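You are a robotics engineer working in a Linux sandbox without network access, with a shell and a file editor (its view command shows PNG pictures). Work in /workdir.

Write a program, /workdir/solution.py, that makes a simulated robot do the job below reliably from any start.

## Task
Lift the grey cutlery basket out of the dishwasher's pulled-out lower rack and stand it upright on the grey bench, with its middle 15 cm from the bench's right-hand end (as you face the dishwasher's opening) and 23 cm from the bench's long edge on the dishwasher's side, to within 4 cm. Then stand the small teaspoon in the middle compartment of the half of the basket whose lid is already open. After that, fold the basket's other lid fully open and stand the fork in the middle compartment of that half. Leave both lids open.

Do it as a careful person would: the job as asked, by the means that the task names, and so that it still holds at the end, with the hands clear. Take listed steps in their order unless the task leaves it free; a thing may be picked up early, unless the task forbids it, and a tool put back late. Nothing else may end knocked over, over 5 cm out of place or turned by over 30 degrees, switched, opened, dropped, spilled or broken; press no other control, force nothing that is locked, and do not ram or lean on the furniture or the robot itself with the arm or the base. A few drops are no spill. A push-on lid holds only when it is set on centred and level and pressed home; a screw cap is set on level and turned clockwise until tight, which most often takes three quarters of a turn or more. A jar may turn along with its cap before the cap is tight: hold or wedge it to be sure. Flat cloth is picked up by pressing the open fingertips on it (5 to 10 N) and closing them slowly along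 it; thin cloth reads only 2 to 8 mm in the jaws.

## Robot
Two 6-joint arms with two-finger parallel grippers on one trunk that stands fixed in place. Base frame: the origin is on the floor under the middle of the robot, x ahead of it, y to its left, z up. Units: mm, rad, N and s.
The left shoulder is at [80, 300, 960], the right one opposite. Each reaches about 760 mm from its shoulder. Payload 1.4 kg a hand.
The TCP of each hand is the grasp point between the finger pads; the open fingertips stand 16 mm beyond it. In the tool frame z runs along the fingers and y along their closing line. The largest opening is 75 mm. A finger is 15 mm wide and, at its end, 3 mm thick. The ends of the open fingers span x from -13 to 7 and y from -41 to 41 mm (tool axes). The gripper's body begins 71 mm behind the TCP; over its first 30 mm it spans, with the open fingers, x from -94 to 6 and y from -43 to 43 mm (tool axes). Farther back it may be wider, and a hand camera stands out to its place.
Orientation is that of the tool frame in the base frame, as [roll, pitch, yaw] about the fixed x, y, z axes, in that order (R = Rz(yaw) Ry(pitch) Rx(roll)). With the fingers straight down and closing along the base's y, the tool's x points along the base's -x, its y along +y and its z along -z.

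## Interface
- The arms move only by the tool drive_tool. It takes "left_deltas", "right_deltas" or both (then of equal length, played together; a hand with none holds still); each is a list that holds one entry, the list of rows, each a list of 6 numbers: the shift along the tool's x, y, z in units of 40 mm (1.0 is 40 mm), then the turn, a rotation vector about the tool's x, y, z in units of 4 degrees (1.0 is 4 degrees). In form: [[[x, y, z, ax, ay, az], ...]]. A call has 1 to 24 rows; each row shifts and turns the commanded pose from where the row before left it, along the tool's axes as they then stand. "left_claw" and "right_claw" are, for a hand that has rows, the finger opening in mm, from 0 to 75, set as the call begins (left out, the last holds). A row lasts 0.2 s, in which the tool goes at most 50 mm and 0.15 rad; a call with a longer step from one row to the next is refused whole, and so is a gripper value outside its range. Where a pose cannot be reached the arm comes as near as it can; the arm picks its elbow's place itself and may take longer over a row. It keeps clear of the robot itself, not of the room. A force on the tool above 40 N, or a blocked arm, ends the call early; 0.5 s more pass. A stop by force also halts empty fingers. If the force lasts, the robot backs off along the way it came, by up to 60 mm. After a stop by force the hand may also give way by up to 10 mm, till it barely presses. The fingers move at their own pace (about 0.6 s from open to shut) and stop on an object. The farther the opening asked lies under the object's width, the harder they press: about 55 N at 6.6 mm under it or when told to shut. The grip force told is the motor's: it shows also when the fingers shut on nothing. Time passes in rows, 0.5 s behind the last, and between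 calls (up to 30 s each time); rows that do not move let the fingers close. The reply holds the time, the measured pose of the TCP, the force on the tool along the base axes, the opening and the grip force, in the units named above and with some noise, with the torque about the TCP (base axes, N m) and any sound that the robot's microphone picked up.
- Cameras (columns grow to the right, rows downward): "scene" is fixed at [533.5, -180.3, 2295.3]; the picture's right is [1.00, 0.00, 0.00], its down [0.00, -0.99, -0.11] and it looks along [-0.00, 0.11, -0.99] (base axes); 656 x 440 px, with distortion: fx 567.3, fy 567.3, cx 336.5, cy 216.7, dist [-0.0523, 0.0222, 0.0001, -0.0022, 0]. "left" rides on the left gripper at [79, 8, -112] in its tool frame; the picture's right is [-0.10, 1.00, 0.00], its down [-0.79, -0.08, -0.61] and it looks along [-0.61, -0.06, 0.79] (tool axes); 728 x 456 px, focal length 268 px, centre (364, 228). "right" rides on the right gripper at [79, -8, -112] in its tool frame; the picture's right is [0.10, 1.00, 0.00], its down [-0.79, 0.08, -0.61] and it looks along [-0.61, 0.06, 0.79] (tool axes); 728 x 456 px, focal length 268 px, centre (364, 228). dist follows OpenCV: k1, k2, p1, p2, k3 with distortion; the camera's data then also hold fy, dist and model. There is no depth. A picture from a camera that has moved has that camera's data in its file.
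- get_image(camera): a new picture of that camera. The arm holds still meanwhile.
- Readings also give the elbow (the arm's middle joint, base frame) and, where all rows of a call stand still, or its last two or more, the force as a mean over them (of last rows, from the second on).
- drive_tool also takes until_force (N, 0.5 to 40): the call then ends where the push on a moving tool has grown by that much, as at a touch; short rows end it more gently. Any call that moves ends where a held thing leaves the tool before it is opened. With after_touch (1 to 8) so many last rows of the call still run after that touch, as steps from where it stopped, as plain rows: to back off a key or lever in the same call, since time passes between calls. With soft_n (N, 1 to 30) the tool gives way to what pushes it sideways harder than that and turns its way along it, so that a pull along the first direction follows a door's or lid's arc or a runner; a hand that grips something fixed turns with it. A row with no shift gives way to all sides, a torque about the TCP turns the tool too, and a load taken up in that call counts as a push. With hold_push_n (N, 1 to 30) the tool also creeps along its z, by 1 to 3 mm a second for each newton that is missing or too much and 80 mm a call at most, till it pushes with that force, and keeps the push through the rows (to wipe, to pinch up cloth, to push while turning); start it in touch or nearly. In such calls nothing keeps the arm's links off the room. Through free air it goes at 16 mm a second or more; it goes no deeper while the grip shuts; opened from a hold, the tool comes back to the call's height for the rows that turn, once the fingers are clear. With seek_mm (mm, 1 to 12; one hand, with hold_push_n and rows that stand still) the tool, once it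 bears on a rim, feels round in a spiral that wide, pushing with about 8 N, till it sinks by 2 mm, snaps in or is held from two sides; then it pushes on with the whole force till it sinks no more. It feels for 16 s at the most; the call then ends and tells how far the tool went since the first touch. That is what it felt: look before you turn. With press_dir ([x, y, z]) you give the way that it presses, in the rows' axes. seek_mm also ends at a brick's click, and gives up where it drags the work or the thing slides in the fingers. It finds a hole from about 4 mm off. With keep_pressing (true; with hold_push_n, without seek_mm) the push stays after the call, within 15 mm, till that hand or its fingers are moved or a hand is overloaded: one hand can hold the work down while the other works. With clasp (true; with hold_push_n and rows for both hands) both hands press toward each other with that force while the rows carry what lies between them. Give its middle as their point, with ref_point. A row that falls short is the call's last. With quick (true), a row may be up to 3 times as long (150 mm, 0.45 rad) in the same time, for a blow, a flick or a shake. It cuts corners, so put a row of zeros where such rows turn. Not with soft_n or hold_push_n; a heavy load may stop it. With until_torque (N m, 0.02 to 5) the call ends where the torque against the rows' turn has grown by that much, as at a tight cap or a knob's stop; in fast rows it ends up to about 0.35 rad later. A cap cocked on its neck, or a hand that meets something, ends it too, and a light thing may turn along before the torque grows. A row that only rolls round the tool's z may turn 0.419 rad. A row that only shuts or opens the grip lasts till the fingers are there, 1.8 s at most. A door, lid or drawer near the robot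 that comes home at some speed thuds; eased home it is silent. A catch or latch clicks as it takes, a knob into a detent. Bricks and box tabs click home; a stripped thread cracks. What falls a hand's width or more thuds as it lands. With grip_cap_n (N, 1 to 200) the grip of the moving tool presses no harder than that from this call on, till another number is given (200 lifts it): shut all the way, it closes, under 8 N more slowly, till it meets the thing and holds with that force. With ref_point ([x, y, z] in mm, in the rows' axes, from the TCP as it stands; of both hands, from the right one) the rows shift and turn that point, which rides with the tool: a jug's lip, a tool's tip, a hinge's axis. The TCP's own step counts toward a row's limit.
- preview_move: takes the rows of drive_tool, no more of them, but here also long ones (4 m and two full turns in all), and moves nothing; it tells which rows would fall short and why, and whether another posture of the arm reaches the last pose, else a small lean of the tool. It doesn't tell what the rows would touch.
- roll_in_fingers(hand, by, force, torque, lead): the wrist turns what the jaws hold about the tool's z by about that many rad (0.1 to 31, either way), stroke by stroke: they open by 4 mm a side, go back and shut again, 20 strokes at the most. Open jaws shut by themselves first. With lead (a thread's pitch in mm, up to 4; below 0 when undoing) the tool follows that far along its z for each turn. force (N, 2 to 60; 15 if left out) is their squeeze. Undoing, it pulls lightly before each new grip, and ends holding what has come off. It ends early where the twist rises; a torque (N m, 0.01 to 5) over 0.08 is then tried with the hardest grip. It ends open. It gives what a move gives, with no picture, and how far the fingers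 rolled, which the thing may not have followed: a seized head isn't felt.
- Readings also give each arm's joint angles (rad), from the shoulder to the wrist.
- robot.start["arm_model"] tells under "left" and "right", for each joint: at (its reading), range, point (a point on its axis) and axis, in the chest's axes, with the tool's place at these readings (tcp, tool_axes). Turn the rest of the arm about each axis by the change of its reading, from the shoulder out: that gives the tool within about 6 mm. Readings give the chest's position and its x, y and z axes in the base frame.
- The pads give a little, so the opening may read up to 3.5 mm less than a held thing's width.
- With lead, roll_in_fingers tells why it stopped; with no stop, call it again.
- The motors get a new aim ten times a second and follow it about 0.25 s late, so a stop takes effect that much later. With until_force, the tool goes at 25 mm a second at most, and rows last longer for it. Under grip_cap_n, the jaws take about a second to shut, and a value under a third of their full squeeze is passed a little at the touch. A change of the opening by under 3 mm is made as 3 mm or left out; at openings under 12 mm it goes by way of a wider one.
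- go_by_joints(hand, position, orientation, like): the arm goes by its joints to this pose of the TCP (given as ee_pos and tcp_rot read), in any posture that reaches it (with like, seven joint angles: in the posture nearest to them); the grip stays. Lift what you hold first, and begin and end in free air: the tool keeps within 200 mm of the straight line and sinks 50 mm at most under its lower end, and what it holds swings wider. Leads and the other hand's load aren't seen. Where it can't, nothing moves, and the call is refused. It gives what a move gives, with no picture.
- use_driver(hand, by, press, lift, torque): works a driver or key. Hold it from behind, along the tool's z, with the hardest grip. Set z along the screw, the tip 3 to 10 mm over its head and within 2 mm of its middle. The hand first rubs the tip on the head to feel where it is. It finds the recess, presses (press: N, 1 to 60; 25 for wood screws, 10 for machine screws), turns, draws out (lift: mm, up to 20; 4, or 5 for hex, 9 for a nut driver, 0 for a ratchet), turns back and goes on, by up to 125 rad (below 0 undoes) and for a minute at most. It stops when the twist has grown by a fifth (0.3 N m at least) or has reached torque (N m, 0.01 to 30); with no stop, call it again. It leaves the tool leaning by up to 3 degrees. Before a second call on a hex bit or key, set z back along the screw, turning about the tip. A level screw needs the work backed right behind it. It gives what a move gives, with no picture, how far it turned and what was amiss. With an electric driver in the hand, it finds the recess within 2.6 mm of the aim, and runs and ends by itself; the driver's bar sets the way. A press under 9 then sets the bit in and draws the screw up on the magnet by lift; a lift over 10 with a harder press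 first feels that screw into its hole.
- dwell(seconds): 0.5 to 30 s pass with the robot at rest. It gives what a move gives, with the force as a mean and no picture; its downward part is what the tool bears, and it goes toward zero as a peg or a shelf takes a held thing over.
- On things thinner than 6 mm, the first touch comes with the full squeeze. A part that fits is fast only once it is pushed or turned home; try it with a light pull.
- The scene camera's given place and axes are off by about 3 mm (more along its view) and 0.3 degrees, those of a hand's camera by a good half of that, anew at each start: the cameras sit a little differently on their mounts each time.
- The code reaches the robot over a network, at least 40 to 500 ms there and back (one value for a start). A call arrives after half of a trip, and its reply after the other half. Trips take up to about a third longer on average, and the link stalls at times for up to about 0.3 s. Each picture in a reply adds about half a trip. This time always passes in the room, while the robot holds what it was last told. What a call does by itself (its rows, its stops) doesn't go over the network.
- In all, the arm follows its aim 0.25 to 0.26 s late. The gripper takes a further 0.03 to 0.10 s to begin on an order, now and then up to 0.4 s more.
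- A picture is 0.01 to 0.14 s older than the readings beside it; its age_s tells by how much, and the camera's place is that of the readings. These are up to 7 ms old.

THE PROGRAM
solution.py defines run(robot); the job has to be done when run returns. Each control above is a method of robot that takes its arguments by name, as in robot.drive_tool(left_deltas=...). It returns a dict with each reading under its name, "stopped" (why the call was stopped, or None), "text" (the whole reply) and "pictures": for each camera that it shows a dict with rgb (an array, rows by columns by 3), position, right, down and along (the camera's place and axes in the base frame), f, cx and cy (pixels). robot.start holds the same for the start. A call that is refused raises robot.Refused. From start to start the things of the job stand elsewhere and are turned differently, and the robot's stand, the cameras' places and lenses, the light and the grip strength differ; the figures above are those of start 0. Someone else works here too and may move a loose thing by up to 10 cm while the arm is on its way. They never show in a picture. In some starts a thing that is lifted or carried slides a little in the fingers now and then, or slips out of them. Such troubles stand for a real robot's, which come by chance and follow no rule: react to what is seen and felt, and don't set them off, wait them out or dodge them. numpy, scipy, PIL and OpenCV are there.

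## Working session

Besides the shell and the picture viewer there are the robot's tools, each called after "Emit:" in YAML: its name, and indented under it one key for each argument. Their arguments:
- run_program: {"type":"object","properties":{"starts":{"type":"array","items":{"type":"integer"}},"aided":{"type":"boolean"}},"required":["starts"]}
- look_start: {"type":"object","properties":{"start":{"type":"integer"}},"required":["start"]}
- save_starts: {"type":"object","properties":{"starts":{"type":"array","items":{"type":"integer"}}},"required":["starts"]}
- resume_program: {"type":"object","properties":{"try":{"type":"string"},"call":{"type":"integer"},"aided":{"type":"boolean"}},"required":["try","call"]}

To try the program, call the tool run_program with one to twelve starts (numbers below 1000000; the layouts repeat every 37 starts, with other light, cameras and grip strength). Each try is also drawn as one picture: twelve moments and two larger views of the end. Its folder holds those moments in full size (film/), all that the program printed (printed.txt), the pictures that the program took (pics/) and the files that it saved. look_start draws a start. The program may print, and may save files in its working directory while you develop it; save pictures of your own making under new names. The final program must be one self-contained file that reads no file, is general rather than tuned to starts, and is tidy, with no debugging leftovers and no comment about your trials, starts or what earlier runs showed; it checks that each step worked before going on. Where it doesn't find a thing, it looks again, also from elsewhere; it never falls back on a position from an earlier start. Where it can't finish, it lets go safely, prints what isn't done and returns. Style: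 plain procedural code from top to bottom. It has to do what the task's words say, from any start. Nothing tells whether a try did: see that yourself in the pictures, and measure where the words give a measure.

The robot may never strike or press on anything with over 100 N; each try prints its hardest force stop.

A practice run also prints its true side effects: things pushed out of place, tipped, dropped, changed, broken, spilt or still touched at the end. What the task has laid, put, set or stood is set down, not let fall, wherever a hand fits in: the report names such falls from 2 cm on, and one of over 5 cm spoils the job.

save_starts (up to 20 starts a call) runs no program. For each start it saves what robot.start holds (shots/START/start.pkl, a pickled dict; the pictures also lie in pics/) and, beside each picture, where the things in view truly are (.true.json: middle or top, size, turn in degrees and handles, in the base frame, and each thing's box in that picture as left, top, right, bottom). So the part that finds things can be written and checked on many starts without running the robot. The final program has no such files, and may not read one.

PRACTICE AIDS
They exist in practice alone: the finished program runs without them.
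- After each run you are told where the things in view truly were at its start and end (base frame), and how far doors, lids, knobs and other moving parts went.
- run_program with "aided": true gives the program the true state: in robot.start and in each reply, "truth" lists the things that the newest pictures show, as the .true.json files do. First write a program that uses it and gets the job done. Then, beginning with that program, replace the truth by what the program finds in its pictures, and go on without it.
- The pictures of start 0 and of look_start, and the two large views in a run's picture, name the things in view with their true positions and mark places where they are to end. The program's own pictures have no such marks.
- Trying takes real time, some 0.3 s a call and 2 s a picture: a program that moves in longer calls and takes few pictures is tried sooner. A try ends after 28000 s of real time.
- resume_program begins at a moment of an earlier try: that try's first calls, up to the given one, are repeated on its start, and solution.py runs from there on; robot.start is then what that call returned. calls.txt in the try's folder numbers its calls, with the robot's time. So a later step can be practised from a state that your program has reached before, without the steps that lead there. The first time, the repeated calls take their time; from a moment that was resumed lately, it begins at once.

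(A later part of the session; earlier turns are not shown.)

```bash
cd /workdir && cat parts/55_lids* parts/25_cutlery* parts/20_vision*
```

```text
# ---------------------------------------------------------------- the lids

def plan_lid(half, count=3000):
    """The mark, hand and tool poses of the best way for shut fingers to come under the lid's tab and sweep it open."""
    random, basket, start = np.random.default_rng(0), WORLD['basket'], WORLD['lids'][half]
    skew, pitch, roll = random.uniform([-1.2, 0, -np.pi], [1.2, 0.6, np.pi], (count, 3)).T
    rot = basket[:3, :3] @ pointing(np.pi * (half > 0) + skew, pitch, roll)
    tips = [apply(hinge(basket, half, start), [[TAB_END + 22, 0, -26], [TAB_END - 5, 0, -24], [TAB_END - 5, 0, 8]])]
    tips += [apply(hinge(basket, half, angle), [[LID_WIDTH + 1, 0, 0]]) for angle in np.linspace(min(start + 0.3, LID_OPEN), LID_OPEN, 6)]
    tips += [apply(hinge(basket, half, LID_OPEN), [[TAB_END, 0, -45]])]
    ways = pose_of(np.vstack(tips) - (rot @ FINGERTIP)[:, None], rot[:, None])
    options = []
    for hand in SIDE:
        marks = ease(hand, ways[:, [0, 1, 5, -2, -1]], around_basket(hand), 0)
        able = np.flatnonzero(marks > 0)
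        if len(able):
            close = supposing({'lids': BOTH_OPEN}, obstacles, hand)
            marks[able] = np.minimum(marks[able], 4 * ease(hand, ways[able][:, [1, 3, 5, -2]], close, 0, tips=False))
        choice = np.argmax(np.minimum(marks, 30) - 30 * pitch - 8 * np.maximum(np.cos(roll), 0) - 15 * np.abs(skew) - 100 * (marks < 5))
        options.append((marks[choice] - 4 * abs(skew[choice]) - 100 * (marks[choice] < 0), hand, ways[choice]))
    return max(options, key=lambda option: option[0])


def open_lid(half):
    """Sees to it that the lid of the half stands fully open."""
    for _ in range(3):
        place_basket()
        mark, hand, way = plan_lid(half)
        if measure_lid(hand, way[-1], half) > LID_OPEN - 7 * DEG:
            return
        mark, sweeper, way = plan_lid(half)
        print('lid plan', mark, sweeper, (inv(WORLD['basket']) @ way[0])[:3, 2] * 57)  #D
        if mark < -20:
            raise Setback('the lid is out of reach')
        if sweeper == hand:
            set_claw(hand, 0)
            travel(hand, way[0], within=1.5)
            glide(hand, way[1], step=8, within=1.5)
            glide(hand, way[2:-1], step=6, within=None)
            show(hand, 'swept')  #D
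            WORLD['lids'][half] = LID_OPEN
            glide(hand, way[-1], step=12, within=None)
    raise Setback('the lid is not fully open')
# ---------------------------------------------------------------- finding the cutlery

def outline_of(name):
    """Points all round a piece of cutlery, in its own frame, and their outward normals."""
    shape = CUTLERY[name]
    loop = np.vstack([shape, shape[::-1] * [1, -1, 1], shape[:1]])
    run = np.r_[0, np.cumsum(norm(np.diff(loop, axis=0), axis=1))]
    places = np.arange(0, run[-1], 2.5)
    points, ahead = (np.stack([np.interp(places + more, run, column) for column in loop.T], 1) for more in (0, 0.1))
    return points, unit((ahead - points)[:, [1, 0, 2]] * [-1, 1, 0])


def outline_strength(cam, points, normals, poses, width):
    """For each pose, how well the picture has an edge all along the outline and a calm surface beyond."""
    edge, beside = (project(cam, apply_each(poses, spots)) for spots in (points, points + width * normals))
    inside, outside, beyond = (sample(cam['light'], edge + out * (beside - edge)) for out in (-1, 1, 3))
    shading = outside - beyond
    signs = np.nan_to_num(np.tanh(norm(inside - outside - 0.8 * shading, axis=2)) - np.tanh(norm(shading, axis=2)))
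    headward = points[:, 0] > np.percentile(points[:, 0], 58)
    parts = np.array([np.average(signs, 1, 1e-6 + (1 + 3 * normals[:, 0] ** 2) * (side * points[:, 1] > 0) * end)
                      for side in (1, -1) for end in (headward, ~headward)])
    return parts.mean(0) - 0.7 * parts.std(0)


def fit_outline(cam, points, normals, pose, spread):
    """The pose near a guess at which the outline fits best, and its strength; spread is in the pose's axes."""
    pixel = norm(pose[:3, 3] - cam['pose'][:3, 3]) / cam['lens'][0, 0]
    random, middle, deviation = np.random.default_rng(0), np.zeros(6), np.diag(spread)
    for width in np.geomspace(max(2.6, pixel), np.clip(2 * pixel, 1, max(1.65, pixel)), 9):
        tries = middle + random.normal(size=(400, 6)) @ deviation
        strength = outline_strength(cam, points, normals, pose @ pose_of(tries[:, :3], spin(tries[:, 3:])), width)
        best = tries[np.argsort(0.002 * np.square(tries / spread).sum(1) - strength)[:30]]
        middle, deviation = best.mean(0), np.linalg.cholesky(np.cov(best.T) + np.diag(np.square(spread)) * 1e-4).T
    pose = pose @ pose_of(middle[:3], spin(middle[3:]))
    return pose, outline_strength(cam, points, normals, pose[None], width)[0]


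def track_piece(cam, name, pose, pivot, spread):
    """Like fit_outline, for as much of a piece as is in view; spread is about a pivot in the piece's frame."""
    points, normals = outline_of(name)
    seen = in_view(cam, project(cam, apply(pose, points + 5 * normals))) & in_view(cam, project(cam, apply(pose, points + [6, 0, 0])))
    if seen.sum() < 30:
        return pose, 0
    found, strength = fit_outline(cam, points[seen] - pivot, normals[seen], pose @ pose_of(pivot), spread)
    return found @ pose_of(-pivot), strength


def within_bench(places):
    """How far each place is inside the bench's edges."""
    along, across = np.moveaxis(apply(inv(WORLD['bench']), places)[..., :2], -1, 0)
    return np.min([along, across, BENCH_WIDTH - across], 0)


def bare_bench(cam, places):
    """Whether each place is on the bench top and not hidden from the camera by the robot, the dishwasher or the basket."""
    eye, bare = cam['pose'][:3, 3], within_bench(places) > 2
    inverses, sizes = around_basket(cam['name'], 'bench', *CUTLERY)
    body, size = box(WORLD['basket'], (-90, 90), (-120, 120), (0, 135))
    for inverse, size in zip([*inverses, inv(body)], [*sizes, size]):
        size, start, way = size + 8, apply(inverse, eye), (places[::3, ::3] - eye) @ inverse[:3, :3].T + 1e-6
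        enter, leave = np.sort([(-size - start) / way, (size - start) / way], 0)
        passes = np.maximum(enter.max(-1), 0) > np.minimum(leave.min(-1), 1)
        bare &= np.kron(passes, np.ones((3, 3), bool))[:len(places), :len(places)]
    return bare


def find_cutlery(cam, centre, reach, height_doubt):
    """(merit, name, pose) of what looks like a fork or a teaspoon within reach of a place, the likeliest first."""
    step = 2.0
    span = np.arange(-reach - 120, reach + 120, step)
    places = np.stack([*np.meshgrid(span + centre[0], span + centre[1]), np.full((len(span), len(span)), BENCH_TOP)], -1)
    view = sample(cam['light'], project(cam, places + [0, 0, 7]))
    known = np.isfinite(view).all(2) & bare_bench(cam, places)
    if not known.any():
        return []
    view[~known] = np.median(view[known], 0)
    ground = cv2.medianBlur(np.uint8(np.clip(view * 36, 0, 255)), 25) / 36
    odd = np.float32(np.tanh(norm(view - ground, axis=2) / 0.8) * known)
    allowed = known & (norm(places[..., :2] - centre[:2], axis=2) < reach) & (within_bench(places) > 20)
    finds = []
    for name in CUTLERY:
        matches, tried = [], []
        for yaw in np.arange(0, 360, 4) * DEG:
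            body = np.zeros((115, 115), np.uint8)
            cv2.fillPoly(body, [np.int32(((outline_of(name)[0] @ turn(2, yaw).T)[:, :2] / step + 57) * 16)], 1, shift=4)
            ring = cv2.dilate(body, np.ones((11, 11))) - cv2.dilate(body, np.ones((3, 3)))
            score = cv2.filter2D(odd, -1, np.float32(body / body.sum() - 1.5 * ring / ring.sum())) * allowed
            matches.append((score.max(), places.reshape(-1, 3)[score.argmax()], yaw))
        for score, place, yaw in sorted(matches, key=lambda match: -match[0]):
            if len(tried) < 6 and score > 0.08 and all(norm(place - p) > 40 or abs(np.cos(yaw - y)) < 0.9 for p, y in tried):
                tried.append((place, yaw))
                for facing in (yaw, yaw + np.pi):
                    pose, strength = fit_outline(cam, *outline_of(name), upright(place, facing), [8, 3, height_doubt, 1e-3, 1e-3, 0.05])
                    finds.append((strength * (1.15 if name == 'fork' else 1), name, pose))
                    if strength < 0.03:
                        break
    distinct = []
    for find in sorted(finds, key=lambda find: -find[0]):
        if all((np.abs(apply(inv(pose), find[2][:3, 3])[:2]) > [90, 20]).any() for _, _, pose in distinct):
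            distinct.append(find)
    return distinct
# ---------------------------------------------------------------- pictures

def camera_of(reply, name):
    """A picture with its lens and its pose, whose axes are the picture's right, down and along.

    Its light is the logarithm of its colours, with tint counting more than shade, and NaN where the hand hides the room.
    """
    picture = reply['pictures'][name]
    rgb, axes = np.asarray(picture['rgb'], np.float32), np.array([picture['right'], picture['down'], picture['along']]).T
    lens = np.array([[picture['f'], 0, picture['cx']], [0, picture.get('fy', picture['f']), picture['cy']], [0, 0, 1]])
    light = np.log(cv2.GaussianBlur(rgb, (0, 0), 0.6) + 8)
    return {'name': name, 'rgb': rgb, 'light': 5 * light - 4 * light.mean(2, keepdims=True), 'lens': lens,
            'dist': np.array(picture.get('dist', np.zeros(5)), float), 'pose': pose_of(picture['position'], spin(spin_vector(axes)))}


def project(cam, points):
    local = apply(inv(cam['pose']), points)
    x, y = np.moveaxis(np.clip(local[..., :2] / np.maximum(local[..., 2:], 1e-3), -3, 3), -1, 0)
    k1, k2, p1, p2, k3 = cam['dist']
    r2 = x * x + y * y
    gain = 1 + r2 * (k1 + r2 * (k2 + r2 * k3))
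    bent = [x * gain + 2 * p1 * x * y + p2 * (r2 + 2 * x * x), y * gain + 2 * p2 * x * y + p1 * (r2 + 2 * y * y)]
    return np.stack(bent, -1) * np.diag(cam['lens'])[:2] + cam['lens'][:2, 2]


def rays(cam, pixels):
    flat = cv2.undistortPoints(np.asarray(pixels, float).reshape(-1, 1, 2), cam['lens'], cam['dist'])[:, 0]
    return unit(np.c_[flat, np.ones(len(flat))]) @ cam['pose'][:3, :3].T


def on_level(cam, pixels, height):
    way, eye = rays(cam, pixels), cam['pose'][:3, 3]
    return eye + way * (height - eye[2]) / way[:, 2:]


def sample(image, pixels):
    """The image at a two-dimensional array of pixel places; NaN outside it."""
    return cv2.remap(image, pixels.astype(np.float32), None, cv2.INTER_LINEAR,
                     borderMode=cv2.BORDER_CONSTANT, borderValue=(np.nan,) * 4)


def hide_hand(cam, tool, opening):
    """Marks the part of a hand camera's picture that shows the hand itself."""
    finger = np.array([[7, -2, 18], [7, 6, 18], [-10, -2, 18], [8, 26, -48], [8, 30, -72], [8, -2, -72], [-95, -2, -55]]) + [0, opening / 2, 0]
    body = [(x, y, z) for x in (-95, 10) for y in (-48, 48) for z in (-65, -150)]
    for part in (finger, finger * [1, -1, 1], body):
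        cv2.fillConvexPoly(cam['light'], cv2.convexHull(np.int32(project(cam, apply(tool, part)))), (np.nan,) * 3)


def in_view(cam, pixels):
    return np.isfinite(sample(cam['light'], pixels[None])[0, :, 0])


def edge_misfit(cam):
    """A function that tells how far each straight edge in the picture is from running in given directions."""
    grey = np.uint8(255 * (cam['rgb'].mean(2) / 255) ** 0.7)
    ends = cv2.createLineSegmentDetector().detect(grey)[0][:, 0]
    length = norm(ends[:, :2] - ends[:, 2:], axis=1)
    useful = (length > 18) & in_view(cam, (ends[:, :2] + ends[:, 2:]) / 2)
    ends, length = ends[useful], length[useful]
    first, second = rays(cam, ends[:, :2]), rays(cam, ends[:, 2:])
    normal, middle = unit(np.cross(first, second)), unit(first + second)

    def misfit(directions):
        error = directions @ normal.T / np.sqrt(np.maximum(1 - (directions @ middle.T) ** 2, 0.01))
        return np.take_along_axis(error, np.abs(error).argmin(-2)[..., None, :], -2)[..., 0, :]
    return misfit, length


def level_directions(cam):
    """Yaws in a quarter turn, and how much straight edge runs along or across each."""
    misfit, length = edge_misfit(cam)
    yaws = np.arange(0, 90, 0.1) * DEG
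    return yaws, np.exp(-(misfit(turn(2, -yaws)[:, :2]) / 0.015) ** 2) @ length


def camera_twist(cam, yaws):
    """The small rotation that squares the picture with the room's edges, and its covariance."""
    misfit, length = edge_misfit(cam)
    room = np.vstack([turn(2, -yaw)[:2] for yaw in yaws] + [[0, 0, 1]])
    tries = np.mgrid[-9:10, -9:10, -9:10].reshape(3, -1).T * DEG
    support = np.concatenate([np.exp(-(misfit(room @ spin(part)) / 0.015) ** 2) @ length for part in np.array_split(tries, 20)])
    fit = least_squares(lambda twist: misfit(room @ spin(twist)) * np.sqrt(length) / 0.04, tries[support.argmax()], loss='cauchy')
    return fit.x, inv(fit.jac.T @ fit.jac + np.eye(3))


# ---------------------------------------------------------------- finding the basket and the furniture

def teal_patches(cam):
    """The outlines of the teal things in the picture, as arrays of pixel places; faint or tiny ones are left out."""
    red, green, blue = cv2.split(np.log(cv2.GaussianBlur(cam['rgb'], (0, 0), 0.7) + 6))
    teal = np.minimum(green, blue + 0.4) - red
    teal = (teal - np.percentile(teal[teal < 0.16], 75)) * (blue < green + 0.34)
    nearby = cv2.dilate(teal, np.ones((5, 5)))
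    fine = np.uint8(cv2.resize(teal - np.maximum(0.12, 0.3 * nearby), None, fx=2, fy=2) > 0)
    outlines = [outline[:, 0] for outline in cv2.findContours(fine, cv2.RETR_EXTERNAL, cv2.CHAIN_APPROX_NONE)[0]]
    outlines = [outline for outline in outlines if nearby[outline[:, 1] // 2, outline[:, 0] // 2].mean() > 0.17]
    least = 60 + 0.04 * max(map(cv2.contourArea, outlines), default=0)
    return [outline / 2 - 0.25 for outline in outlines if cv2.contourArea(outline) > least]


def handle_distance(points):
    """Signed distance from points in the basket's frame to its arched handle."""
    x, y, z = np.abs(points[..., 0]), np.abs(points[..., 1]), points[..., 2]
    arch = np.abs(np.maximum(z - BAR_MIDDLE + BAR_BOW * (y / POST) ** 2, y - POST))
    across, through = x - 6.8, np.maximum(arch - 2.3, 131 - z)
    return np.hypot(np.maximum(across, 0), np.maximum(through, 0)) + np.minimum(np.maximum(across, through), 0) - 3.4


def nearest_to_handle(basket, eyes, ways):
    """For each ray, the point where it comes closest to the handle, in the basket's frame."""
    eyes, ways = apply(inv(basket), eyes)[:, None], (ways @ basket[:3, :3])[:, None]
    depth = np.sum(([0, 0, 180] - eyes) * ways, -1)
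    for steps in (np.arange(-130, 131, 4), np.arange(-3, 3.1, 0.75)):
        points = eyes + (depth + steps)[..., None] * ways
        depth = depth + steps[handle_distance(points).argmin(1), None]
    return (eyes + depth[..., None] * ways)[:, 0], depth[:, 0]


def outline_rays(cam, basket, within):
    """For the teal outlines near the handle: eye, ray, outward direction and angle per pixel, one row a point."""
    rows = [np.zeros((0, 10))]
    for outline in teal_patches(cam):
        outward = unit(np.roll(outline, -4, 0) - np.roll(outline, 4, 0) + 1e-6)[:, ::-1] * [-1, 1]
        chosen = np.flatnonzero(in_view(cam, outline + 2 * outward))[::1 + len(outline) // 400]
        if len(chosen) > 20:
            way = rays(cam, outline[chosen])
            eye, beside = np.tile(cam['pose'][:3, 3], (len(way), 1)), rays(cam, (outline + outward)[chosen]) - way
            near = handle_distance(nearest_to_handle(basket, eye, way)[0]) < within
            rows.append(np.c_[eye, way, unit(beside), norm(beside, axis=1)][near & (near.mean() > 0.3)])
    return np.vstack(rows)


def fit_basket(cam, basket, spread):
    """The basket's pose from the outline of its handle, or None.

    spread tells how far the guess may be off: along the basket's x, y and z, then about them.
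    A seventh unknown is by how many pixels the light makes the handle look stouter.
    """
    rows = outline_rays(cam, basket, 2.5 * spread[0] + 10)
    if len(rows) < 60:
        return None
    bar, change, spread = pose_of([0, 0, BAR_MIDDLE]), np.zeros(7), np.r_[spread, 0.4]
    for loose in np.r_[np.geomspace(1.5 * spread[0], 0.3, 24), [0.3] * 6]:
        found = basket @ bar @ pose_of(change[:3], spin(change[3:6])) @ inv(bar)
        points, depth = nearest_to_handle(found, rows[:, :3], rows[:, 3:6])
        pixel = np.abs(depth) * rows[:, 9]
        error = handle_distance(points) - change[6] * pixel
        normal = handle_distance(points[:, None] + 0.3 * np.eye(3)) - handle_distance(points[:, None] - 0.3 * np.eye(3))
        way, outward = rows[:, 3:6] @ found[:3, :3], rows[:, 6:9] @ found[:3, :3]
        normal = unit(normal - way * np.sum(normal * way, 1, keepdims=True) + 1e-9)
        facing = np.sum(normal * outward, 1) > 0.6
        slope, scale = np.c_[normal, np.cross(points - bar[:3, 3], normal), pixel], np.hypot(loose, 0.7 * pixel)
        weight = 0.2 * facing / (scale * (1 + (error / scale / 1.5) ** 2)) ** 2
        stiffness = slope.T @ (slope * weight[:, None]) + np.diag(1 / np.square(spread))
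        change = change + np.linalg.solve(stiffness, slope.T @ (weight * error) - change / np.square(spread))
    close = facing & (np.abs(error) < 0.6 + pixel)
    covered = len(np.unique(points[close, 1] // 10))
    fit_basket.info = close.mean(), change[6], covered, found  #D
    return found if close.mean() > 0.35 and covered > 13 else None


def hinge(basket, half, angle):
    """The frame of the lid of one half (+1 or -1): x runs from the hinge to the tab, z is the lid's upper face."""
    return basket @ upright([half * HINGE[0], 0, HINGE[1]], np.pi * (half < 0)) @ pose_of([0, 0, 0], turn(1, -angle))


def lid_angle(cam, basket, half):
    """The angle at which the grid of the lid fits the picture best, and how well it fits there."""
    ribs = [(x, y, 0, 0, 1) for x in (10, 24, 45, 58) for y in np.arange(-97.5, 98, 15)]
    bars = [(x, y, 0, 1, 0) for x in (35, LID_WIDTH - 1.5) for y in np.arange(-90, 91, 15)]
    grid = np.array(ribs + bars)
    across, along = 4.5 * grid[:, [3, 4, 2]], 4 * grid[:, [4, 3, 2]]
    shifts = np.mgrid[-3:3.1:1.5, -4:4.1:1.33, 0:1].reshape(3, -1).T[:, None]
    light = cam['light'].mean(2)
    fits = []
    for angle in np.arange(-2, 92, 0.75) * DEG:
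        lid = hinge(basket, half, angle)
        middle, *round_it = (sample(light, project(cam, apply(lid, grid[:, :3] + shifts + step)))
                             for step in (0, across, -across, along, -along))
        change = np.tanh(np.abs(np.array(round_it) - middle) / 0.3)
        fits.append((np.nan_to_num(change[:2].min(0) - change[2:].mean(0)).mean(1).max(), angle))
    return max(fits)[::-1]


def teal_bars(cam, height):
    """Middle, yaw and length of each slender teal thing, taken to lie at the given height."""
    bars = []
    for outline in teal_patches(cam):
        flat = np.float32(on_level(cam, outline, height)[:, :2])
        along = cv2.fitLine(flat, cv2.DIST_HUBER, 0, 0.01, 0.01)[:2, 0]
        lengthwise, crosswise = flat @ along, flat @ [-along[1], along[0]]
        if np.ptp(lengthwise) > 120:
            middle = turn(2, heading(along)) @ [(lengthwise.min() + lengthwise.max()) / 2, np.median(crosswise), height]
            bars.append((middle, heading(along), np.ptp(lengthwise)))
    return bars


def find_dishwasher(cam):
    """Poses of the rack's grip (y points the way the rack is pulled out) and of the basket behind it."""
    yaws, support = level_directions(cam)
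    for grip, grip_yaw, grip_length in teal_bars(cam, RACK_GRIP_HEIGHT):
        for bar, bar_yaw, bar_length in teal_bars(cam, RACK_FLOOR + BAR_MIDDLE):
            if abs(np.cos(bar_yaw - grip_yaw)) > 0.5 or norm(grip - bar) > 300 or bar_length < grip_length + 15:
                continue
            off = (yaws - grip_yaw + np.pi / 4) % (np.pi / 2) - np.pi / 4
            yaw = grip_yaw + off[np.argmax(support * (np.abs(off) < 5 * DEG))]
            yaw += np.pi * (turn(2, yaw)[:, 1] @ (grip - bar) < 0)
            across = bar_yaw + np.pi / 2
            across += np.pi * (turn(2, across)[:, 0] @ bar > 0)
            basket = fit_basket(cam, upright(bar - [0, 0, BAR_MIDDLE], across), [10, 10, 1, 0.01, 0.01, 0.1])
            if basket is not None:
                return upright(grip * [1, 1, 0], yaw), basket
    return None


def plan_view(cam, frame, xs, ys):
    """The picture laid flat on the frame's xy plane; rows run along ys and columns along xs."""
    x, y = np.meshgrid(xs, ys)
    return sample(cam['rgb'], project(cam, apply(frame, np.stack([x, y, 0 * x], -1))))


def find_bench(cam, washer):
    """Pose of the bench top's corner between its right-hand end and its edge on the dishwasher's side.

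    x runs along that edge and y across the bench.
    """
    yaws, support = level_directions(cam)
    off = (yaws - heading(washer[:, 0]) + np.pi / 4) % (np.pi / 2) - np.pi / 4
    best, corner = 0, None
    for _ in range(2):
        peak = off[support.argmax()]
        support = support * (np.abs(off - peak) > 4 * DEG)
        frame = upright(washer[:3, 3] + [0, 0, BENCH_TOP], heading(washer[:, 0]) + peak)
        xs, ys = np.arange(-1000, 600, 2.0), np.arange(-600, 900, 2.0)
        view = cv2.GaussianBlur(plan_view(cam, frame, xs, ys), (0, 0), 1)
        light = np.log(view.mean(2) + 4)
        tint = (view[..., 0] - view[..., 2]) / (view.sum(2) + 12)
        front = norm(np.stack(np.meshgrid(xs, ys - 350), -1), axis=2) < 110
        unlike = np.maximum(np.abs(tint - np.nanmedian(tint[front])) / 0.14, (np.nanmedian(light[front]) - light) / 1.8)
        grey = np.clip(1.5 - 2 * unlike, 0, 1)
        end = np.nansum(grey[:, 4:] - grey[:, :-4], 0)
        edge = np.nansum(grey[4:] - grey[:-4], 1)
        span = BENCH_WIDTH // 2
        edges = edge[:-span] - edge[span:]
        if min(end.max(), edges.max()) > max(best, 60):
            best = min(end.max(), edges.max())
            corner = frame @ pose_of([xs[end.argmax() + 2], ys[edges.argmax() + 2], 0])
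    return corner
```

```bash
cd /workdir && cat dev/mk.sh dev/log_tail.py dev/ed.py dev/load.py dev/v2.py dev/v3.py dev/v5.py
```

```text
#!/bin/bash
# mk.sh [extra files]: development build
cd /workdir; python3 - "$@" <<'P'
import glob,sys
open('solution.py','w').write('\n\n\n'.join(open(f).read().strip('\n') for f in sorted(glob.glob('parts/[0-9]*.py'))+sys.argv[1:]+['dev/log_tail.py'])+'\n')
P
python3 -m py_compile solution.py


# ---- development only
import pickle as _pickle, traceback as _tb
np.set_printoptions(precision=1, suppress=True, linewidth=170)
_LOG = []
class _Spy:
    def __init__(s, robot): s.r = robot; s.start = robot.start; s.Refused = robot.Refused; s.n = 0
    def __getattr__(s, name):
        def call(**k):
            r = getattr(s.r, name)(**k); s.n += 1
            import copy, sys
            f = sys._getframe(1); where = []
            while f and f.f_code.co_name != 'run': where.append(f.f_code.co_name); f = f.f_back
            _LOG.append(dict(n=s.n, call=name, args=k, reply=r, now={a: b for a, b in NOW.items() if a not in ('pictures', 'truth')}, arm=copy.deepcopy(ARM), world=copy.deepcopy({a: b for a, b in WORLD.items() if a != 'robot'}), where=where[::-1]))
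            return r
        return call
def show(hand, tag=''):
    T, A = tool_now(hand), tool_aimed(hand)
    print(len(_LOG), tag, hand[0], 't', NOW['t'], 'p', T[:3, 3], 'err', T[:3, 3] - A[:3, 3], spin_vector(T[:3, :3] @ A[:3, :3].T) / DEG, 'F', NOW[hand + '_force'], 'open', NOW[hand + '_opening'])
_SEEN = []
def _note(trouble):
    print('   at call', len(_LOG), 't', NOW['t'], [f.name for f in _tb.extract_tb(trouble.__traceback__)][1:])
    _SEEN.append(str(trouble)[:32])
    if not isinstance(trouble, (Setback, WORLD['robot'].Refused)) or _SEEN.count(_SEEN[-1]) >= 5: raise trouble
_run = run
def run(robot):
    try: _run(_Spy(robot))
    except Exception: print(_tb.format_exc())
    finally: _pickle.dump((robot.start, _LOG), open('log.pkl', 'wb'))
def sub(f, a, b, n=1):
    f='/workdir/parts/'+[x for x in __import__('os').listdir('/workdir/parts') if x.startswith(f)][0]
    s=open(f).read()
    assert s.count(a)==n, (f,a,s.count(a))
    open(f,'w').write(s.replace(a,b))
def func(f, name, new):
    """Replaces a whole top-level function."""
    import re
    f='/workdir/parts/'+[x for x in __import__('os').listdir('/workdir/parts') if x.startswith(f)][0]
    s=open(f).read()
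    m=re.search(r'^def %s\(.*?(?=\n\n\n|\Z)'%name,s,re.S|re.M);assert m,name
    t=s[:m.start()]+new.strip('\n')+s[m.end():] if new.strip() else s[:m.start()]+s[m.end():].lstrip('\n')
    open(f,'w').write(t.rstrip('\n')+'\n')
"""Loads the parts into one namespace, for offline tests."""
import glob,pickle,json,sys,time
for f in sorted(glob.glob('/workdir/parts/[0-9]*.py')): exec(compile(open(f).read(),f,'exec'))
np.set_printoptions(precision=1,suppress=True,linewidth=170)
def shot(s):
    st=pickle.load(open(f'/workdir/shots/{s}/start.pkl','rb'));t={}
    for c in ('left','right','scene'): t.update({x['name']:x for x in json.load(open(f'/workdir/shots/{s}/pics/000_{c}.true.json'))['things']})
    return st,t
def grid(ims,cols):
    H=max(i.shape[0] for i in ims);W=max(i.shape[1] for i in ims)
    M=np.zeros((H*((len(ims)+cols-1)//cols),W*cols,3),np.uint8)
    for k,i in enumerate(ims): M[k//cols*H:k//cols*H+i.shape[0],k%cols*W:k%cols*W+i.shape[1]]=i
    return M
def bgr(rgb,sc=1,gamma=1):
    im=np.uint8(255*(np.clip(np.nan_to_num(rgb),0,255)/255)**gamma)[:,:,::-1]
    return np.ascontiguousarray(cv2.resize(im,None,fx=sc,fy=sc,interpolation=cv2.INTER_CUBIC if sc>1 else cv2.INTER_AREA))
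def draw(img,c,P,col=(0,0,255),sc=1):
    P=np.asarray(P,float);Q=np.concatenate([np.linspace(a,b,12) for a,b in zip(P,P[1:])]) if len(P)>1 else P
    ok=apply(inv(c['pose']),Q)[:,2]>5
    uv=(project(c,Q[ok])+.5)*sc-.5
    if len(uv)>1: cv2.polylines(img,[np.int32(np.clip(uv,-1e4,1e4)*16)],False,col,1,cv2.LINE_AA,4)
    elif len(uv): cv2.circle(img,tuple(np.int32(uv[0]*16).tolist()),32,col,-1,cv2.LINE_AA,4)
def ticks(im,x0,y0,res,step=20):
    im=np.ascontiguousarray(im)
    for x in range(int(np.ceil(x0/step)*step),int(x0+im.shape[1]*res),step):
        cv2.putText(im,str(x),(int((x-x0)/res),10),0,.35,(0,255,255))
        for y in range(int(np.ceil(y0/step)*step),int(y0+im.shape[0]*res),step):
            cv2.drawMarker(im,(int((x-x0)/res),int((y-y0)/res)),(0,0,255),cv2.MARKER_CROSS,5);cv2.putText(im,str(y),(0,int((y-y0)/res)),0,.35,(0,255,255))
    return im
def wrapd(a): return (a+180)%360-180
def log(run):
    a,_,b=str(run).partition(':')
    return pickle.load(open(glob.glob(f'/workdir/runs/{int(a):03d}_*{"start"+b if b else ""}/log.pkl')[0],'rb'))
def shots_of(run):
    st,L=log(run);out=[]
    for e in L:
        if e['call']=='get_image':
            n=e['args']['camera'];c=camera_of(e['reply'],n);c.update(name=n,e=e)
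            if n!='scene': NOW.update(e['now']);c['q']=read_joints(n);c['read']=read_pose(n)
            out.append(c)
    return out
def truth(r): return {t['name']:t for t in r.get('truth',[])}
def dots(im,c,P,col=(0,0,255),sc=1):
    for uv in project(c,P): cv2.circle(im,tuple(np.int32(np.clip(((uv+.5)*sc-.5)*16,-3e4,3e4)).tolist()),12,col,-1,cv2.LINE_AA,4)
def draw_basket(im,c,B,sc=1,col=(0,0,255)):
    y=np.linspace(-112.2,112.2,15);z=BAR_MIDDLE+5.7-BAR_BOW*(y/POST)**2
    for x in(-10.2,10.2): draw(im,c,apply(B,np.vstack([[x,-112.2,131],np.c_[0*y+x,y,z],[x,112.2,131]])),col,sc)
    draw(im,c,apply(B,[[81,-112,127],[81,112,127],[-81,112,127],[-81,-112,127],[81,-112,127]]),(0,255,0),sc)
class Replay:
    """Feeds logged pictures to look()."""
    def __init__(s): s.e=None
    def get_image(s,camera): return s.e['reply']
def replay_looks(run):
    st,L=log(run);R=Replay();NOW.update(st);WORLD.update(robot=R,lying={},standing={})
    c=camera_of(st,'scene');WORLD['washer'],WORLD['basket']=find_dishwasher(c);WORLD['bench']=find_bench(c,WORLD['washer']);WORLD['lids']={1:0,-1:LID_OPEN}
    for h in SIDE: ARM[h]=dict(offset=np.zeros(6),claw=75,load=NO_LOAD,sightings=[],mount=inv(read_pose(h))@camera_of(st,h)['pose'])
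    for e in L:
        if e['call']=='get_image' and e['args']['camera']!='scene':
            R.e=e;NOW.update(e['now']);h=e['args']['camera'];c=look(h);c.update(name=h,e=e);yield c
def logged_cam(L,k):
    """The picture of call k as look() gave it (pose with the offsets of the following call)."""
    e=L[k];h=e['args']['camera'];c=camera_of(e['reply'],h);nx=L[min(k+1,len(L)-1)];c.update(e=e,world=nx['world'],arm=nx['arm'])
    if h=='scene': c['pose']=nx['world'].get('scene camera',c['pose']);return c
    m=nx['arm'][h]['mount'];read=c['pose']@inv(m);hide_hand(c,read,e['now'][h+'_opening']);c['q']=joints_for(h,read)
    c['tool']=tool_at(h,c['q']+nx['arm'][h]['offset']);c['pose']=c['tool']@m;return c
def all_cams(run):
    st,L=log(run);return [logged_cam(L,k) for k,e in enumerate(L) if e['call']=='get_image']
def limits(hand,P,boxes,claw,load=NO_LOAD,n=4):
    q=joints_to_reach(hand,P)[None];c,r=arm_balls(hand,q+ARM[hand]['offset'],claw,load);nh=len(hand_balls(claw));out=[]
    G=np.array([box_distance((boxes[0][k:k+1],boxes[1][k:k+1]),c)[0]-r for k in range(len(boxes[0]))])
    for k in np.argsort(G.min(1))[:n]:
        b=G[k].argmin();nm='hand%s'%hand_balls(claw)[b].round() if b<nh else 'load' if b<nh+len(load) else 'limb%d'%(b-nh-len(load))
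        out.append('%.0f %s~box%s'%(G[k,b],nm,(2*boxes[1][k]).round()))
    return ' | '.join(out)+' joints %.0f'%(joint_room(q)[0]/DEG)
def state(L,k):
    e=L[k];WORLD.clear();WORLD.update(e['world']);ARM.update(e['arm']);NOW.update(e['now'])
from load import *
st,L=log(sys.argv[1]);a=int(sys.argv[2]);b=int(sys.argv[3]) if len(sys.argv)>3 else None
for e in L[a:b]:
    r=e['reply']
    if e['call']=='drive_tool':
        h='left' if 'left_deltas' in e['args'] else 'right'
        NOW.update(r);ARM.update(e['arm']);T,A=tool_now(h),tool_aimed(h)
        print(e['n'],h[0],'/'.join(e['where'][-4:-1]),len(e['args'][h+'_deltas'][0]),'t',r['t'],T[:3,3],'err',T[:3,3]-A[:3,3],spin_vector(T[:3,:3]@A[:3,:3].T)/DEG,'bias',ARM[h]['bias']/DEG,r[h+'_opening'],r[h+'_force'],r['stopped'] or '',r.get('sound',''))
    else: print(e['n'],e['call'],e['args'])
from load import *
for run in sys.argv[1:]:
    st,L=log(run);print('==',run);last={}
    for k,e in enumerate(L):
        t=truth(e['reply'])
        for n in ('cutlery basket','teaspoon','fork'):
            b=t.get(n)
            if b and e['call']=='get_image' and (n not in last or norm(np.array(b['centre'])-last[n])>2.5):
                last[n]=np.array(b['centre']);W=L[min(k+1,len(L)-1)]['world']
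                M=W.get('basket') if n[0]=='c' else W['lying'].get(n)
                print(e['n'],e['args']['camera'],'/'.join(e['where'][-4:-1]),n,b['centre'],b.get('yaw'),b.get('tilt'),'model',(M[:3,3],round(heading(M[:,0])/DEG,1)) if M is not None else None)
from load import *
# v5.py RUN:call,call ... : montage of the pictures of these calls with overlays
ims=[];sc=float(sys.argv[1]);cols=int(sys.argv[2])
for a in sys.argv[3:]:
    run,calls=a.split('/');st,L=log(run)
    for n in map(int,calls.split(',')):
        k=n-1;c=logged_cam(L,k);im=bgr(c['rgb'],sc,0.7);W=c['world']
        if 'basket' in W: draw_basket(im,c,W['basket'],sc)
        if c['name']!='scene' and c['arm'][c['name']]['holds'] in CUTLERY:
            A=c['arm'][c['name']];dots(im,c,apply(c['tool']@inv(A['grip']),outline_of(A['holds'])[0][::3]),(0,255,255),sc)
        for nm,p in W['lying'].items(): dots(im,c,apply(p,outline_of(nm)[0][::3]),(255,255,0),sc)
        cv2.putText(im,'%s %d %s'%(run,n,'/'.join(c['e']['where'][-3:-1])),(4,14),0,.5,(0,255,255));ims.append(im)
cv2.imwrite('/workdir/view/a.png',grid(ims,cols))
```

```bash
cd /workdir && export OMP_NUM_THREADS=1 OPENBLAS_NUM_THREADS=1; for s in 49 64; do echo == $s; grep -n -B14 -A6 "left the tool" runs/025_start$s/printed.txt | cut -c1-220 | head -70; done
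```

```text
== 49
33-basket off by [ 0.6 13.8  0.1]
34-teaspoon options 12l64/-48 12l56/-48 10l74/-48 [ 21.8 -31.   30. ]
35-teaspoon seen [384.8 134.7 711.1] -150.74167713638423
36-teaspoon tracked [384.  132.9 710.4] -150.8387758725854 0.0339347655369891
37-Setback: the teaspoon is not where it was
38-   at call 97 t 186.3 ['stand_piece', 'pick_up']
39-find teaspoon [358.4 181.3 710. ] [('teaspoon', np.float64(0.43), array([355., 173.])), ('fork', np.float64(0.18), array([244., 125.])), ('fork', np.float64(0.13), array([270.,  93.])), ('fork', np.float64(0.09), arra
40-basket off by [ 1.  13.7  0.1]
41-teaspoon options 12l64/-48 12l56/-48 10l74/-48 [30.   2.5 30. ]
42-teaspoon seen [352.7 172.9 703.9] -158.7047001502093
43-teaspoon tracked [353.1 177.1 703.1] -157.5907516174184 0.2993199228898235
44-118 touch l t 231.6 p [399.9 197.2 718.4] err [-1.6  0.2  6.5] [-0.   0.8  0.2] F [-5.8, 0.3, 4.8] open 50.1
45-sits [-51.1  -0.3  15.4] [-52.3   0.   18.8] 7.5
46-in hand 0.61 [-3.4 -0.  -0.3] [-0.2  0.1  0.3]
47:Setback: the left arm was stopped: stopped in row 7 (left hand): the held thing left the tool; the commanded pose is now the measured one
48-   at call 123 t 238.5 ['stand_piece', 'put_in_basket', 'poise_piece', 'measure_basket', 'look_from', 'travel', 'drive']
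49-find teaspoon [357.  143.3 710. ] [('fork', np.float64(0.43), array([321., 271.])), ('teaspoon', np.float64(0.4), array([356., 138.]))]
50-basket off by [-0.1 14.   0.1]
51-teaspoon options 12l64/-48 12l56/-48 10l74/-48 [30.  -5.4 30. ]
52-teaspoon seen [351.3 134.  705.8] -160.58972498605775
53-teaspoon tracked [351.  137.4 705. ] -159.03930975980967 0.2793115319349204
54-153 touch l t 296.2 p [403.5 154.  719.5] err [ 3.6 -2.1  9.7] [ 0.  -0.9  0.2] F [-5.8, 2.8, 3.7] open 50.1
55-sits [-55.    1.8  14.6] [-52.3   0.   18.8] 7.5
56-in hand 0.24 [ 1.7 -5.5  0.1] [ 0.  -0.1 -3.4]
57-basket seen [ -1.  -13.7   3. ] [79.9  9.2 24. ]
58-in hand 0.22 [-0.8 -4.5 -0. ] [ 0.9 -0.1 -0.4]
59-basket seen [ 4.4 -0.4  2.4] [74.  28.3 24. ]
60-standing 12.101655960083008 [-53.7  -6.2 137.5]
61-Setback: the teaspoon does not fit in as it is held
62-   at call 161 t 309.4 ['stand_piece', 'put_in_basket', 'poise_piece']
63:While coming free: the left arm was stopped: stopped in row 1 (left hand): the held thing left the tool; the commanded pose is now the measured one
64-find teaspoon [360.9 132.1 710. ] [('fork', np.float64(0.43), array([322., 270.])), ('teaspoon', np.float64(0.42), array([361., 126.])), ('fork', np.float64(0.11), array([239., 216.]))]
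65-basket off by [ 0.5 13.9  0.1]
66-teaspoon options 12l64/-48 12l56/-48 10l74/-48 [30.  -6.9 30. ]
67-teaspoon seen [357.6 121.9 706.7] -156.55100784154004
68-teaspoon tracked [355.2 126.2 705.5] -155.59592060229156 0.23784451065855738
69-202 touch l t 386.0 p [403.  148.4 718.8] err [0.1 0.6 8.6] [0.1 0.2 0.4] F [-7.7, 1.8, 4.5] open 49.9
70-sits [-53.2   0.8  13.4] [-52.3   0.   18.8] 7.5
71-in hand 0.73 [ 1.7 -0.1  0.2] [ 0.1 -0.  -0. ]
72-basket seen [-0.6 -8.1  0.2] [72.9 -4.3 24. ]
73-in hand 0.16 [-1.  -1.3 -0.2] [ 0.2 -0.1  0.2]
74-basket seen [ 1.2 -5.6  4.1] [74.5 18.2 24. ]
75-standing 12.127471923828125 [-53.2  -7.9 137.8]
76-Setback: the teaspoon does not fit in as it is held
77-   at call 210 t 397.6 ['stand_piece', 'put_in_basket', 'poise_piece']
78:While coming free: the left arm was stopped: stopped in row 12 (left hand): the held thing left the tool; the commanded pose is now the measured one
79-find teaspoon [349.7 134.8 710. ] [('fork', np.float64(0.44), array([322., 270.])), ('teaspoon', np.float64(0.41), array([348., 127.])), ('teaspoon', np.float64(0.11), array([243., 223.]))]
80-basket off by [ 0.3 13.9  0.1]
81-teaspoon options 12l64/-48 12l56/-48 10l74/-48 [30. 30. 30.]
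82-teaspoon seen [344.2 124.2 702.3] -110.47288203137774
83-teaspoon tracked [349.4 128.3 703.3] -110.01347971014447 0.3334749391442481
84-236 touch l t 452.4 p [364.9 174.  720.7] err [-1.5 -0.8  5.2] [-0.3  0.4  0.1] F [-1.6, 1.5, 4.8] open 49.5
85-sits [-49.4   1.3  17.3] [-49.5   0.   18.1] 7.2
86:Setback: the left arm was stopped: stopped in row 6 (left hand): the held thing left the tool; the commanded pose is now the measured one
87-   at call 238 t 456.0 ['stand_piece', 'pick_up', 'glide', 'drive']
88-find teaspoon [343.  139.1 710. ] [('teaspoon', np.float64(0.57), array([338., 129.])), ('teaspoon', np.float64(0.25), array([324.,  40.])), ('teaspoon', np.float64(0.21), array([301.,  45.])), ('fork', np.float64(0.1
89-basket off by [ 0.2 13.9  0.1]
90-teaspoon options 12l64/-48 12l56/-48 10l74/-48 [30. 30. 30.]
91-teaspoon seen [340.1 131.8 703.6] -111.9202738746762
92-teaspoon tracked [340.7 136.5 703. ] -112.84975795017436 0.23797368117663184
93-262 touch l t 504.4 p [361.7 185.3 719.4] err [0.7 0.5 7.6] [-0.7  0.3  0.3] F [-5.1, 0.8, 6.0] open 49.9
94-sits [-52.6   1.4  16.2] [-52.3   0.   18.8] 7.5
95-in hand 0.77 [ 1.3  0.5 -0.2] [0.2 0.  0.8]
96-basket seen [ -0.1 -14.1   3.4] [78.8 13.3 23. ]
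97-in hand 0.25 [1.3 0.2 0.2] [ 0.2 -0.  -0.9]
98-basket seen [4.2 0.9 2.6] [74.5 17.9 24. ]
99-standing 12.220916748046875 [-54.2  -4.5 138.7]
100-basket seen [-3.2 -3.7 -0.7] [74.1 37.2 24. ]
101-278 foot [-55.1   2.7 138.8] l t 526.3 p [386.5 -49.7 977.6] err [ 0.7 -0.5 -0.9] [-0.3  0.1  0.2] F [4.3, -1.7, 1.1] open 7.5
102-280 foot [-55.4   2.  105.1] l t 528.5 p [385.5 -49.8 943.8] err [-0.2 -0.6  0.3] [-0.2 -0.3  0.1] F [-2.7, 2.6, -0.3] open 7.5
== 64
35-teaspoon seen [542.3 278.2 711.2] -73.33926433201458
36-teaspoon tracked [538.7 281.9 708. ] -76.34508219261345 0.2257481828177897
37-106 touch l t 185.8 p [528.  332.6 728.3] err [ 1.7 -0.2  7.5] [-0.3 -0.3 -0. ] F [-6.0, -2.3, 4.8] open 49.9
38-sits [-51.7   1.9  20.4] [-52.3   0.   18.8] 7.0
39-in hand 0.67 [ 2.2 -1.9 -0.2] [ 0.5  0.  -1.8]
40-basket seen [0.8 2.8 2.1] [73.1 -0.3 23. ]
41-in hand 0.34 [-13.5  -0.2   0.4] [-0.3  0.  -0.7]
42-basket seen [ 1.6  1.5 -0.9] [75.1 14.  24. ]
43-standing 11.983184814453125 [-52.7  -2.1 137.7]
44-basket seen [-1.9 -2.3 -0.2] [74.8 15.6 24. ]
45-120 foot [-58.5  -0.7 137.5] l t 204.1 p [394.7  12.1 973.1] err [-0.9  0.9 -0.4] [0.3 0.4 0.2] F [3.7, 0.3, 1.1] open 6.4
46-124 foot [-57.7   0.3 103. ] l t 207.7 p [395.4  11.5 938.6] err [-0.1  0.2  0.2] [0.1 0.2 0.1] F [-2.4, -0.3, -1.3] open 6.4
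47-125 foot [-57.8  -1.   65.5] l t 209.2 p [394.2  11.9 901.1] err [-1.3  0.6  2.7] [-0.1  0.1  0.2] F [-1.4, 1.0, 1.9] open 6.4
48-126 foot [-57.6  -0.8  29.3] l t 210.6 p [395.   11.3 864.9] err [-0.5  0.1  1.5] [-0.1  0.2  0.2] F [-2.3, 0.8, 1.7] open 6.4
49:Setback: the left arm was stopped: stopped in row 1 (left hand): the held thing left the tool; the commanded pose is now the measured one
50-   at call 127 t 211.9 ['stand_piece', 'put_in_basket', 'sink_to_touch', 'glide', 'drive']
51-find teaspoon [278.2 187.5 710. ] [('fork', np.float64(0.47), array([360., 208.])), ('fork', np.float64(0.18), array([249., 182.])), ('fork', np.float64(0.11), array([466., 236.]))]
52-find teaspoon [366.5 207.1 710. ] [('fork', np.float64(0.47), array([365., 210.])), ('fork', np.float64(0.08), array([445.,  50.]))]
53-find teaspoon [ 326.3 -174.1  710. ] [('teaspoon', np.float64(0.17), array([ 301., -121.])), ('fork', np.float64(0.16), array([ 473., -217.])), ('fork', np.float64(0.13), array([ 383., -149.])), ('fork', np.float64(0.
54-find teaspoon [ 301.4 -121.4  714.7] [('fork', np.float64(0.14), array([ 408., -194.])), ('fork', np.float64(0.1), array([ 308., -265.])), ('teaspoon', np.float64(0.1), array([ 296., -128.])), ('teaspoon', np.float64(
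55-find teaspoon [ 408.  -193.6  708.2] [('fork', np.float64(0.2), array([ 476., -180.])), ('fork', np.float64(0.17), array([ 390., -149.])), ('teaspoon', np.float64(0.17), array([ 458., -272.])), ('teaspoon', np.float64
```

```bash
cd /workdir && export OMP_NUM_THREADS=1 OPENBLAS_NUM_THREADS=1; cut -c1-230 runs/025_start60/printed.txt | head -60; ls runs/025_start60 runs/025_start60/film
```

```text
find teaspoon [ 547.1 -155.5  710. ] [('teaspoon', np.float64(0.36), array([ 545., -157.])), ('teaspoon', np.float64(0.13), array([406., -15.]))]
find fork [419.8   9.7 710. ] [('teaspoon', np.float64(0.49), array([ 546., -153.])), ('fork', np.float64(0.33), array([420.,  13.]))]
basket off by [ 127.4 -383.2  127. ]
stand [ 261.6 -285.7  710. ] 10.100000000000009 worth -0.269287109375 -0.269287109375 3
carry right [-57.   0.   0.] 1.0 8.0 [ 327.6 -201.6  710. ] -125.00000000000001 19.284307712985814
room for teaspoon 36.0 36.0 38.03624
room for fork 36.0 36.0 55.980576
basket seen [-11.2  -9.3   2.7] [ 59.8 -77.2  24. ]
lid 1 0.25 0.8127536
27 lifted r t 75.5 p [ 349.7 -697.3 1217.4] err [  1.5  -3.1 -35.5] [4.6 3.4 0.1] F [-2.6, 4.4, -7.8] open 13.3
30 foot miss [ -9.5  -1.8 204.6] r t 87.6 p [ 339.4 -184.3 1126.1] err [ -1.3  -1.3 -12.1] [-0.2  2.2 -0.4] F [-2.9, -0.6, -4.4] open 13.3
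held miss [ 9.3  3.5 -0. ] -1.494718718568458
32 foot miss [ -7.1  -1.8 192.1] r t 88.8 p [ 332.6 -187.8 1113.6] err [  1.6  -1.6 -10.3] [-0.1  2.3 -0.8] F [4.4, -0.4, -0.3] open 13.3
33 foot miss [ -9.   -2.2 131.4] r t 90.3 p [ 330.2 -188.1 1053. ] err [-0.8 -1.9 -9.2] [-0.1  2.2 -0.8] F [0.2, -0.9, -0.3] open 13.3
held miss [-0.3  1.2 -0. ] 0.45582922507604123
35 foot miss [-9.9 -0.6 77.2] r t 91.9 p [ 328.2 -188.   998.8] err [-3.3 -0.5 -7.2] [-0.   1.8 -0.4] F [-0.1, 1.0, 1.7] open 13.3
36 foot miss [-9.2 -1.1 30. ] r t 93.3 p [ 328.9 -188.4  951.6] err [-2.5 -0.9 -7.4] [-0.1  1.8 -0.6] F [-0.1, -0.4, 0.9] open 13.3
44 touch r t 99.5 p [ 329.8 -189.6  932.4] err [-1.6 -2.1  5.4] [-0.5 -3.1  0.8] F [0.0, 0.5, 6.5] open 13.3
45 righted r t 101.7 p [ 311.8 -213.5  930. ] err [-2.2 -1.1 12.2] [ 0.5 -3.8  2.3] F [2.6, 3.0, -0.1] open 13.3
47 let go r t 104.0 p [ 309.7 -213.9  931.6] err [-2.  -0.3  1.6] [ 0.3 -0.1  0.5] F [0.5, 0.6, 0.4] open 36.2
Setback: the right arm was stopped: stopped in row 4 (right hand): the arm was blocked (forearm on something outside); the commanded pose is now the measured one
   at call 48 t 105.4 ['place_basket', 'set_basket_down', 'glide', 'drive']
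basket off by [38.3 39.6  0. ]
shift 38 38 27.395277334996045 right [  0.  35. 203.] [ 0.   0.2 -1. ] room -0.946685791015625
basket seen None [ 14.5 -19.5   7. ]
Setback: the right hand does not see the basket where it was
   at call 55 t 118.2 ['place_basket', 'shift_basket', 'measure_basket', 'confirm_basket']
basket off by [37.5 41.4  0.1]
shift 38 38 29.999999999999996 right [  0. -35. 203.] [ 0.  0. -1.] room -1.2777557373046875
basket seen None [11.1 -5.5  6. ]
Setback: the right hand does not see the basket where it was
   at call 60 t 124.4 ['place_basket', 'shift_basket', 'measure_basket', 'confirm_basket']
basket off by [38.  40.1  0.1]
shift 38 38 29.999999999999996 right [  0.  35. 203.] [ 0.  0. -1.] room -0.93194580078125
basket seen None [13.4  1.   7. ]
Setback: the right hand does not see the basket where it was
   at call 65 t 129.0 ['place_basket', 'shift_basket', 'measure_basket', 'confirm_basket']
basket off by [37.8 40.8  0.1]
shift 38 38 29.999999999999996 right [  0. -35. 203.] [ 0.  0. -1.] room -1.01263427734375
basket seen None [11.9 -2.   5. ]
Setback: the right hand does not see the basket where it was
   at call 70 t 133.2 ['place_basket', 'shift_basket', 'measure_basket', 'confirm_basket']
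basket off by [38.2 39.7  0. ]
shift 38 38 29.999999999999996 right [  0. -35. 203.] [ 0.  0. -1.] room -0.9443359375
basket seen None [12.9 -2.6  5. ]
Setback: the right hand does not see the basket where it was
   at call 75 t 137.1 ['place_basket', 'shift_basket', 'measure_basket', 'confirm_basket']
Traceback (most recent call last):
  File "solution.py", line 1728, in run
    try: _run(_Spy(robot))
         ~~~~^^^^^^^^^^^^^
  File "solution.py", line 1696, in run
    while steps and attempt(*steps[0][1:]):
                    ~~~~~~~^^^^^^^^^^^^^^^
  File "solution.py", line 1677, in attempt
    _note(trouble)  #D
    ~~~~~^^^^^^^^^
  File "solution.py", line 1725, in _note
    if not isinstance(trouble, (Setback, WORLD['robot'].Refused)) or _SEEN.count(_SEEN[-1]) >= 5: raise trouble
                                                                                                  ^^^^^^^^^^^^^
runs/025_start60:
calls.txt
film
film.png
log.pkl
pics
printed.txt
solution.py

runs/025_start60/film:
00_0s.png
01_8s.png
02_28s.png
03_50s.png
04_65s.png
05_81s.png
06_90s.png
07_112s.png
08_122s.png
09_127s.png
10_134s.png
11_138s.png
```

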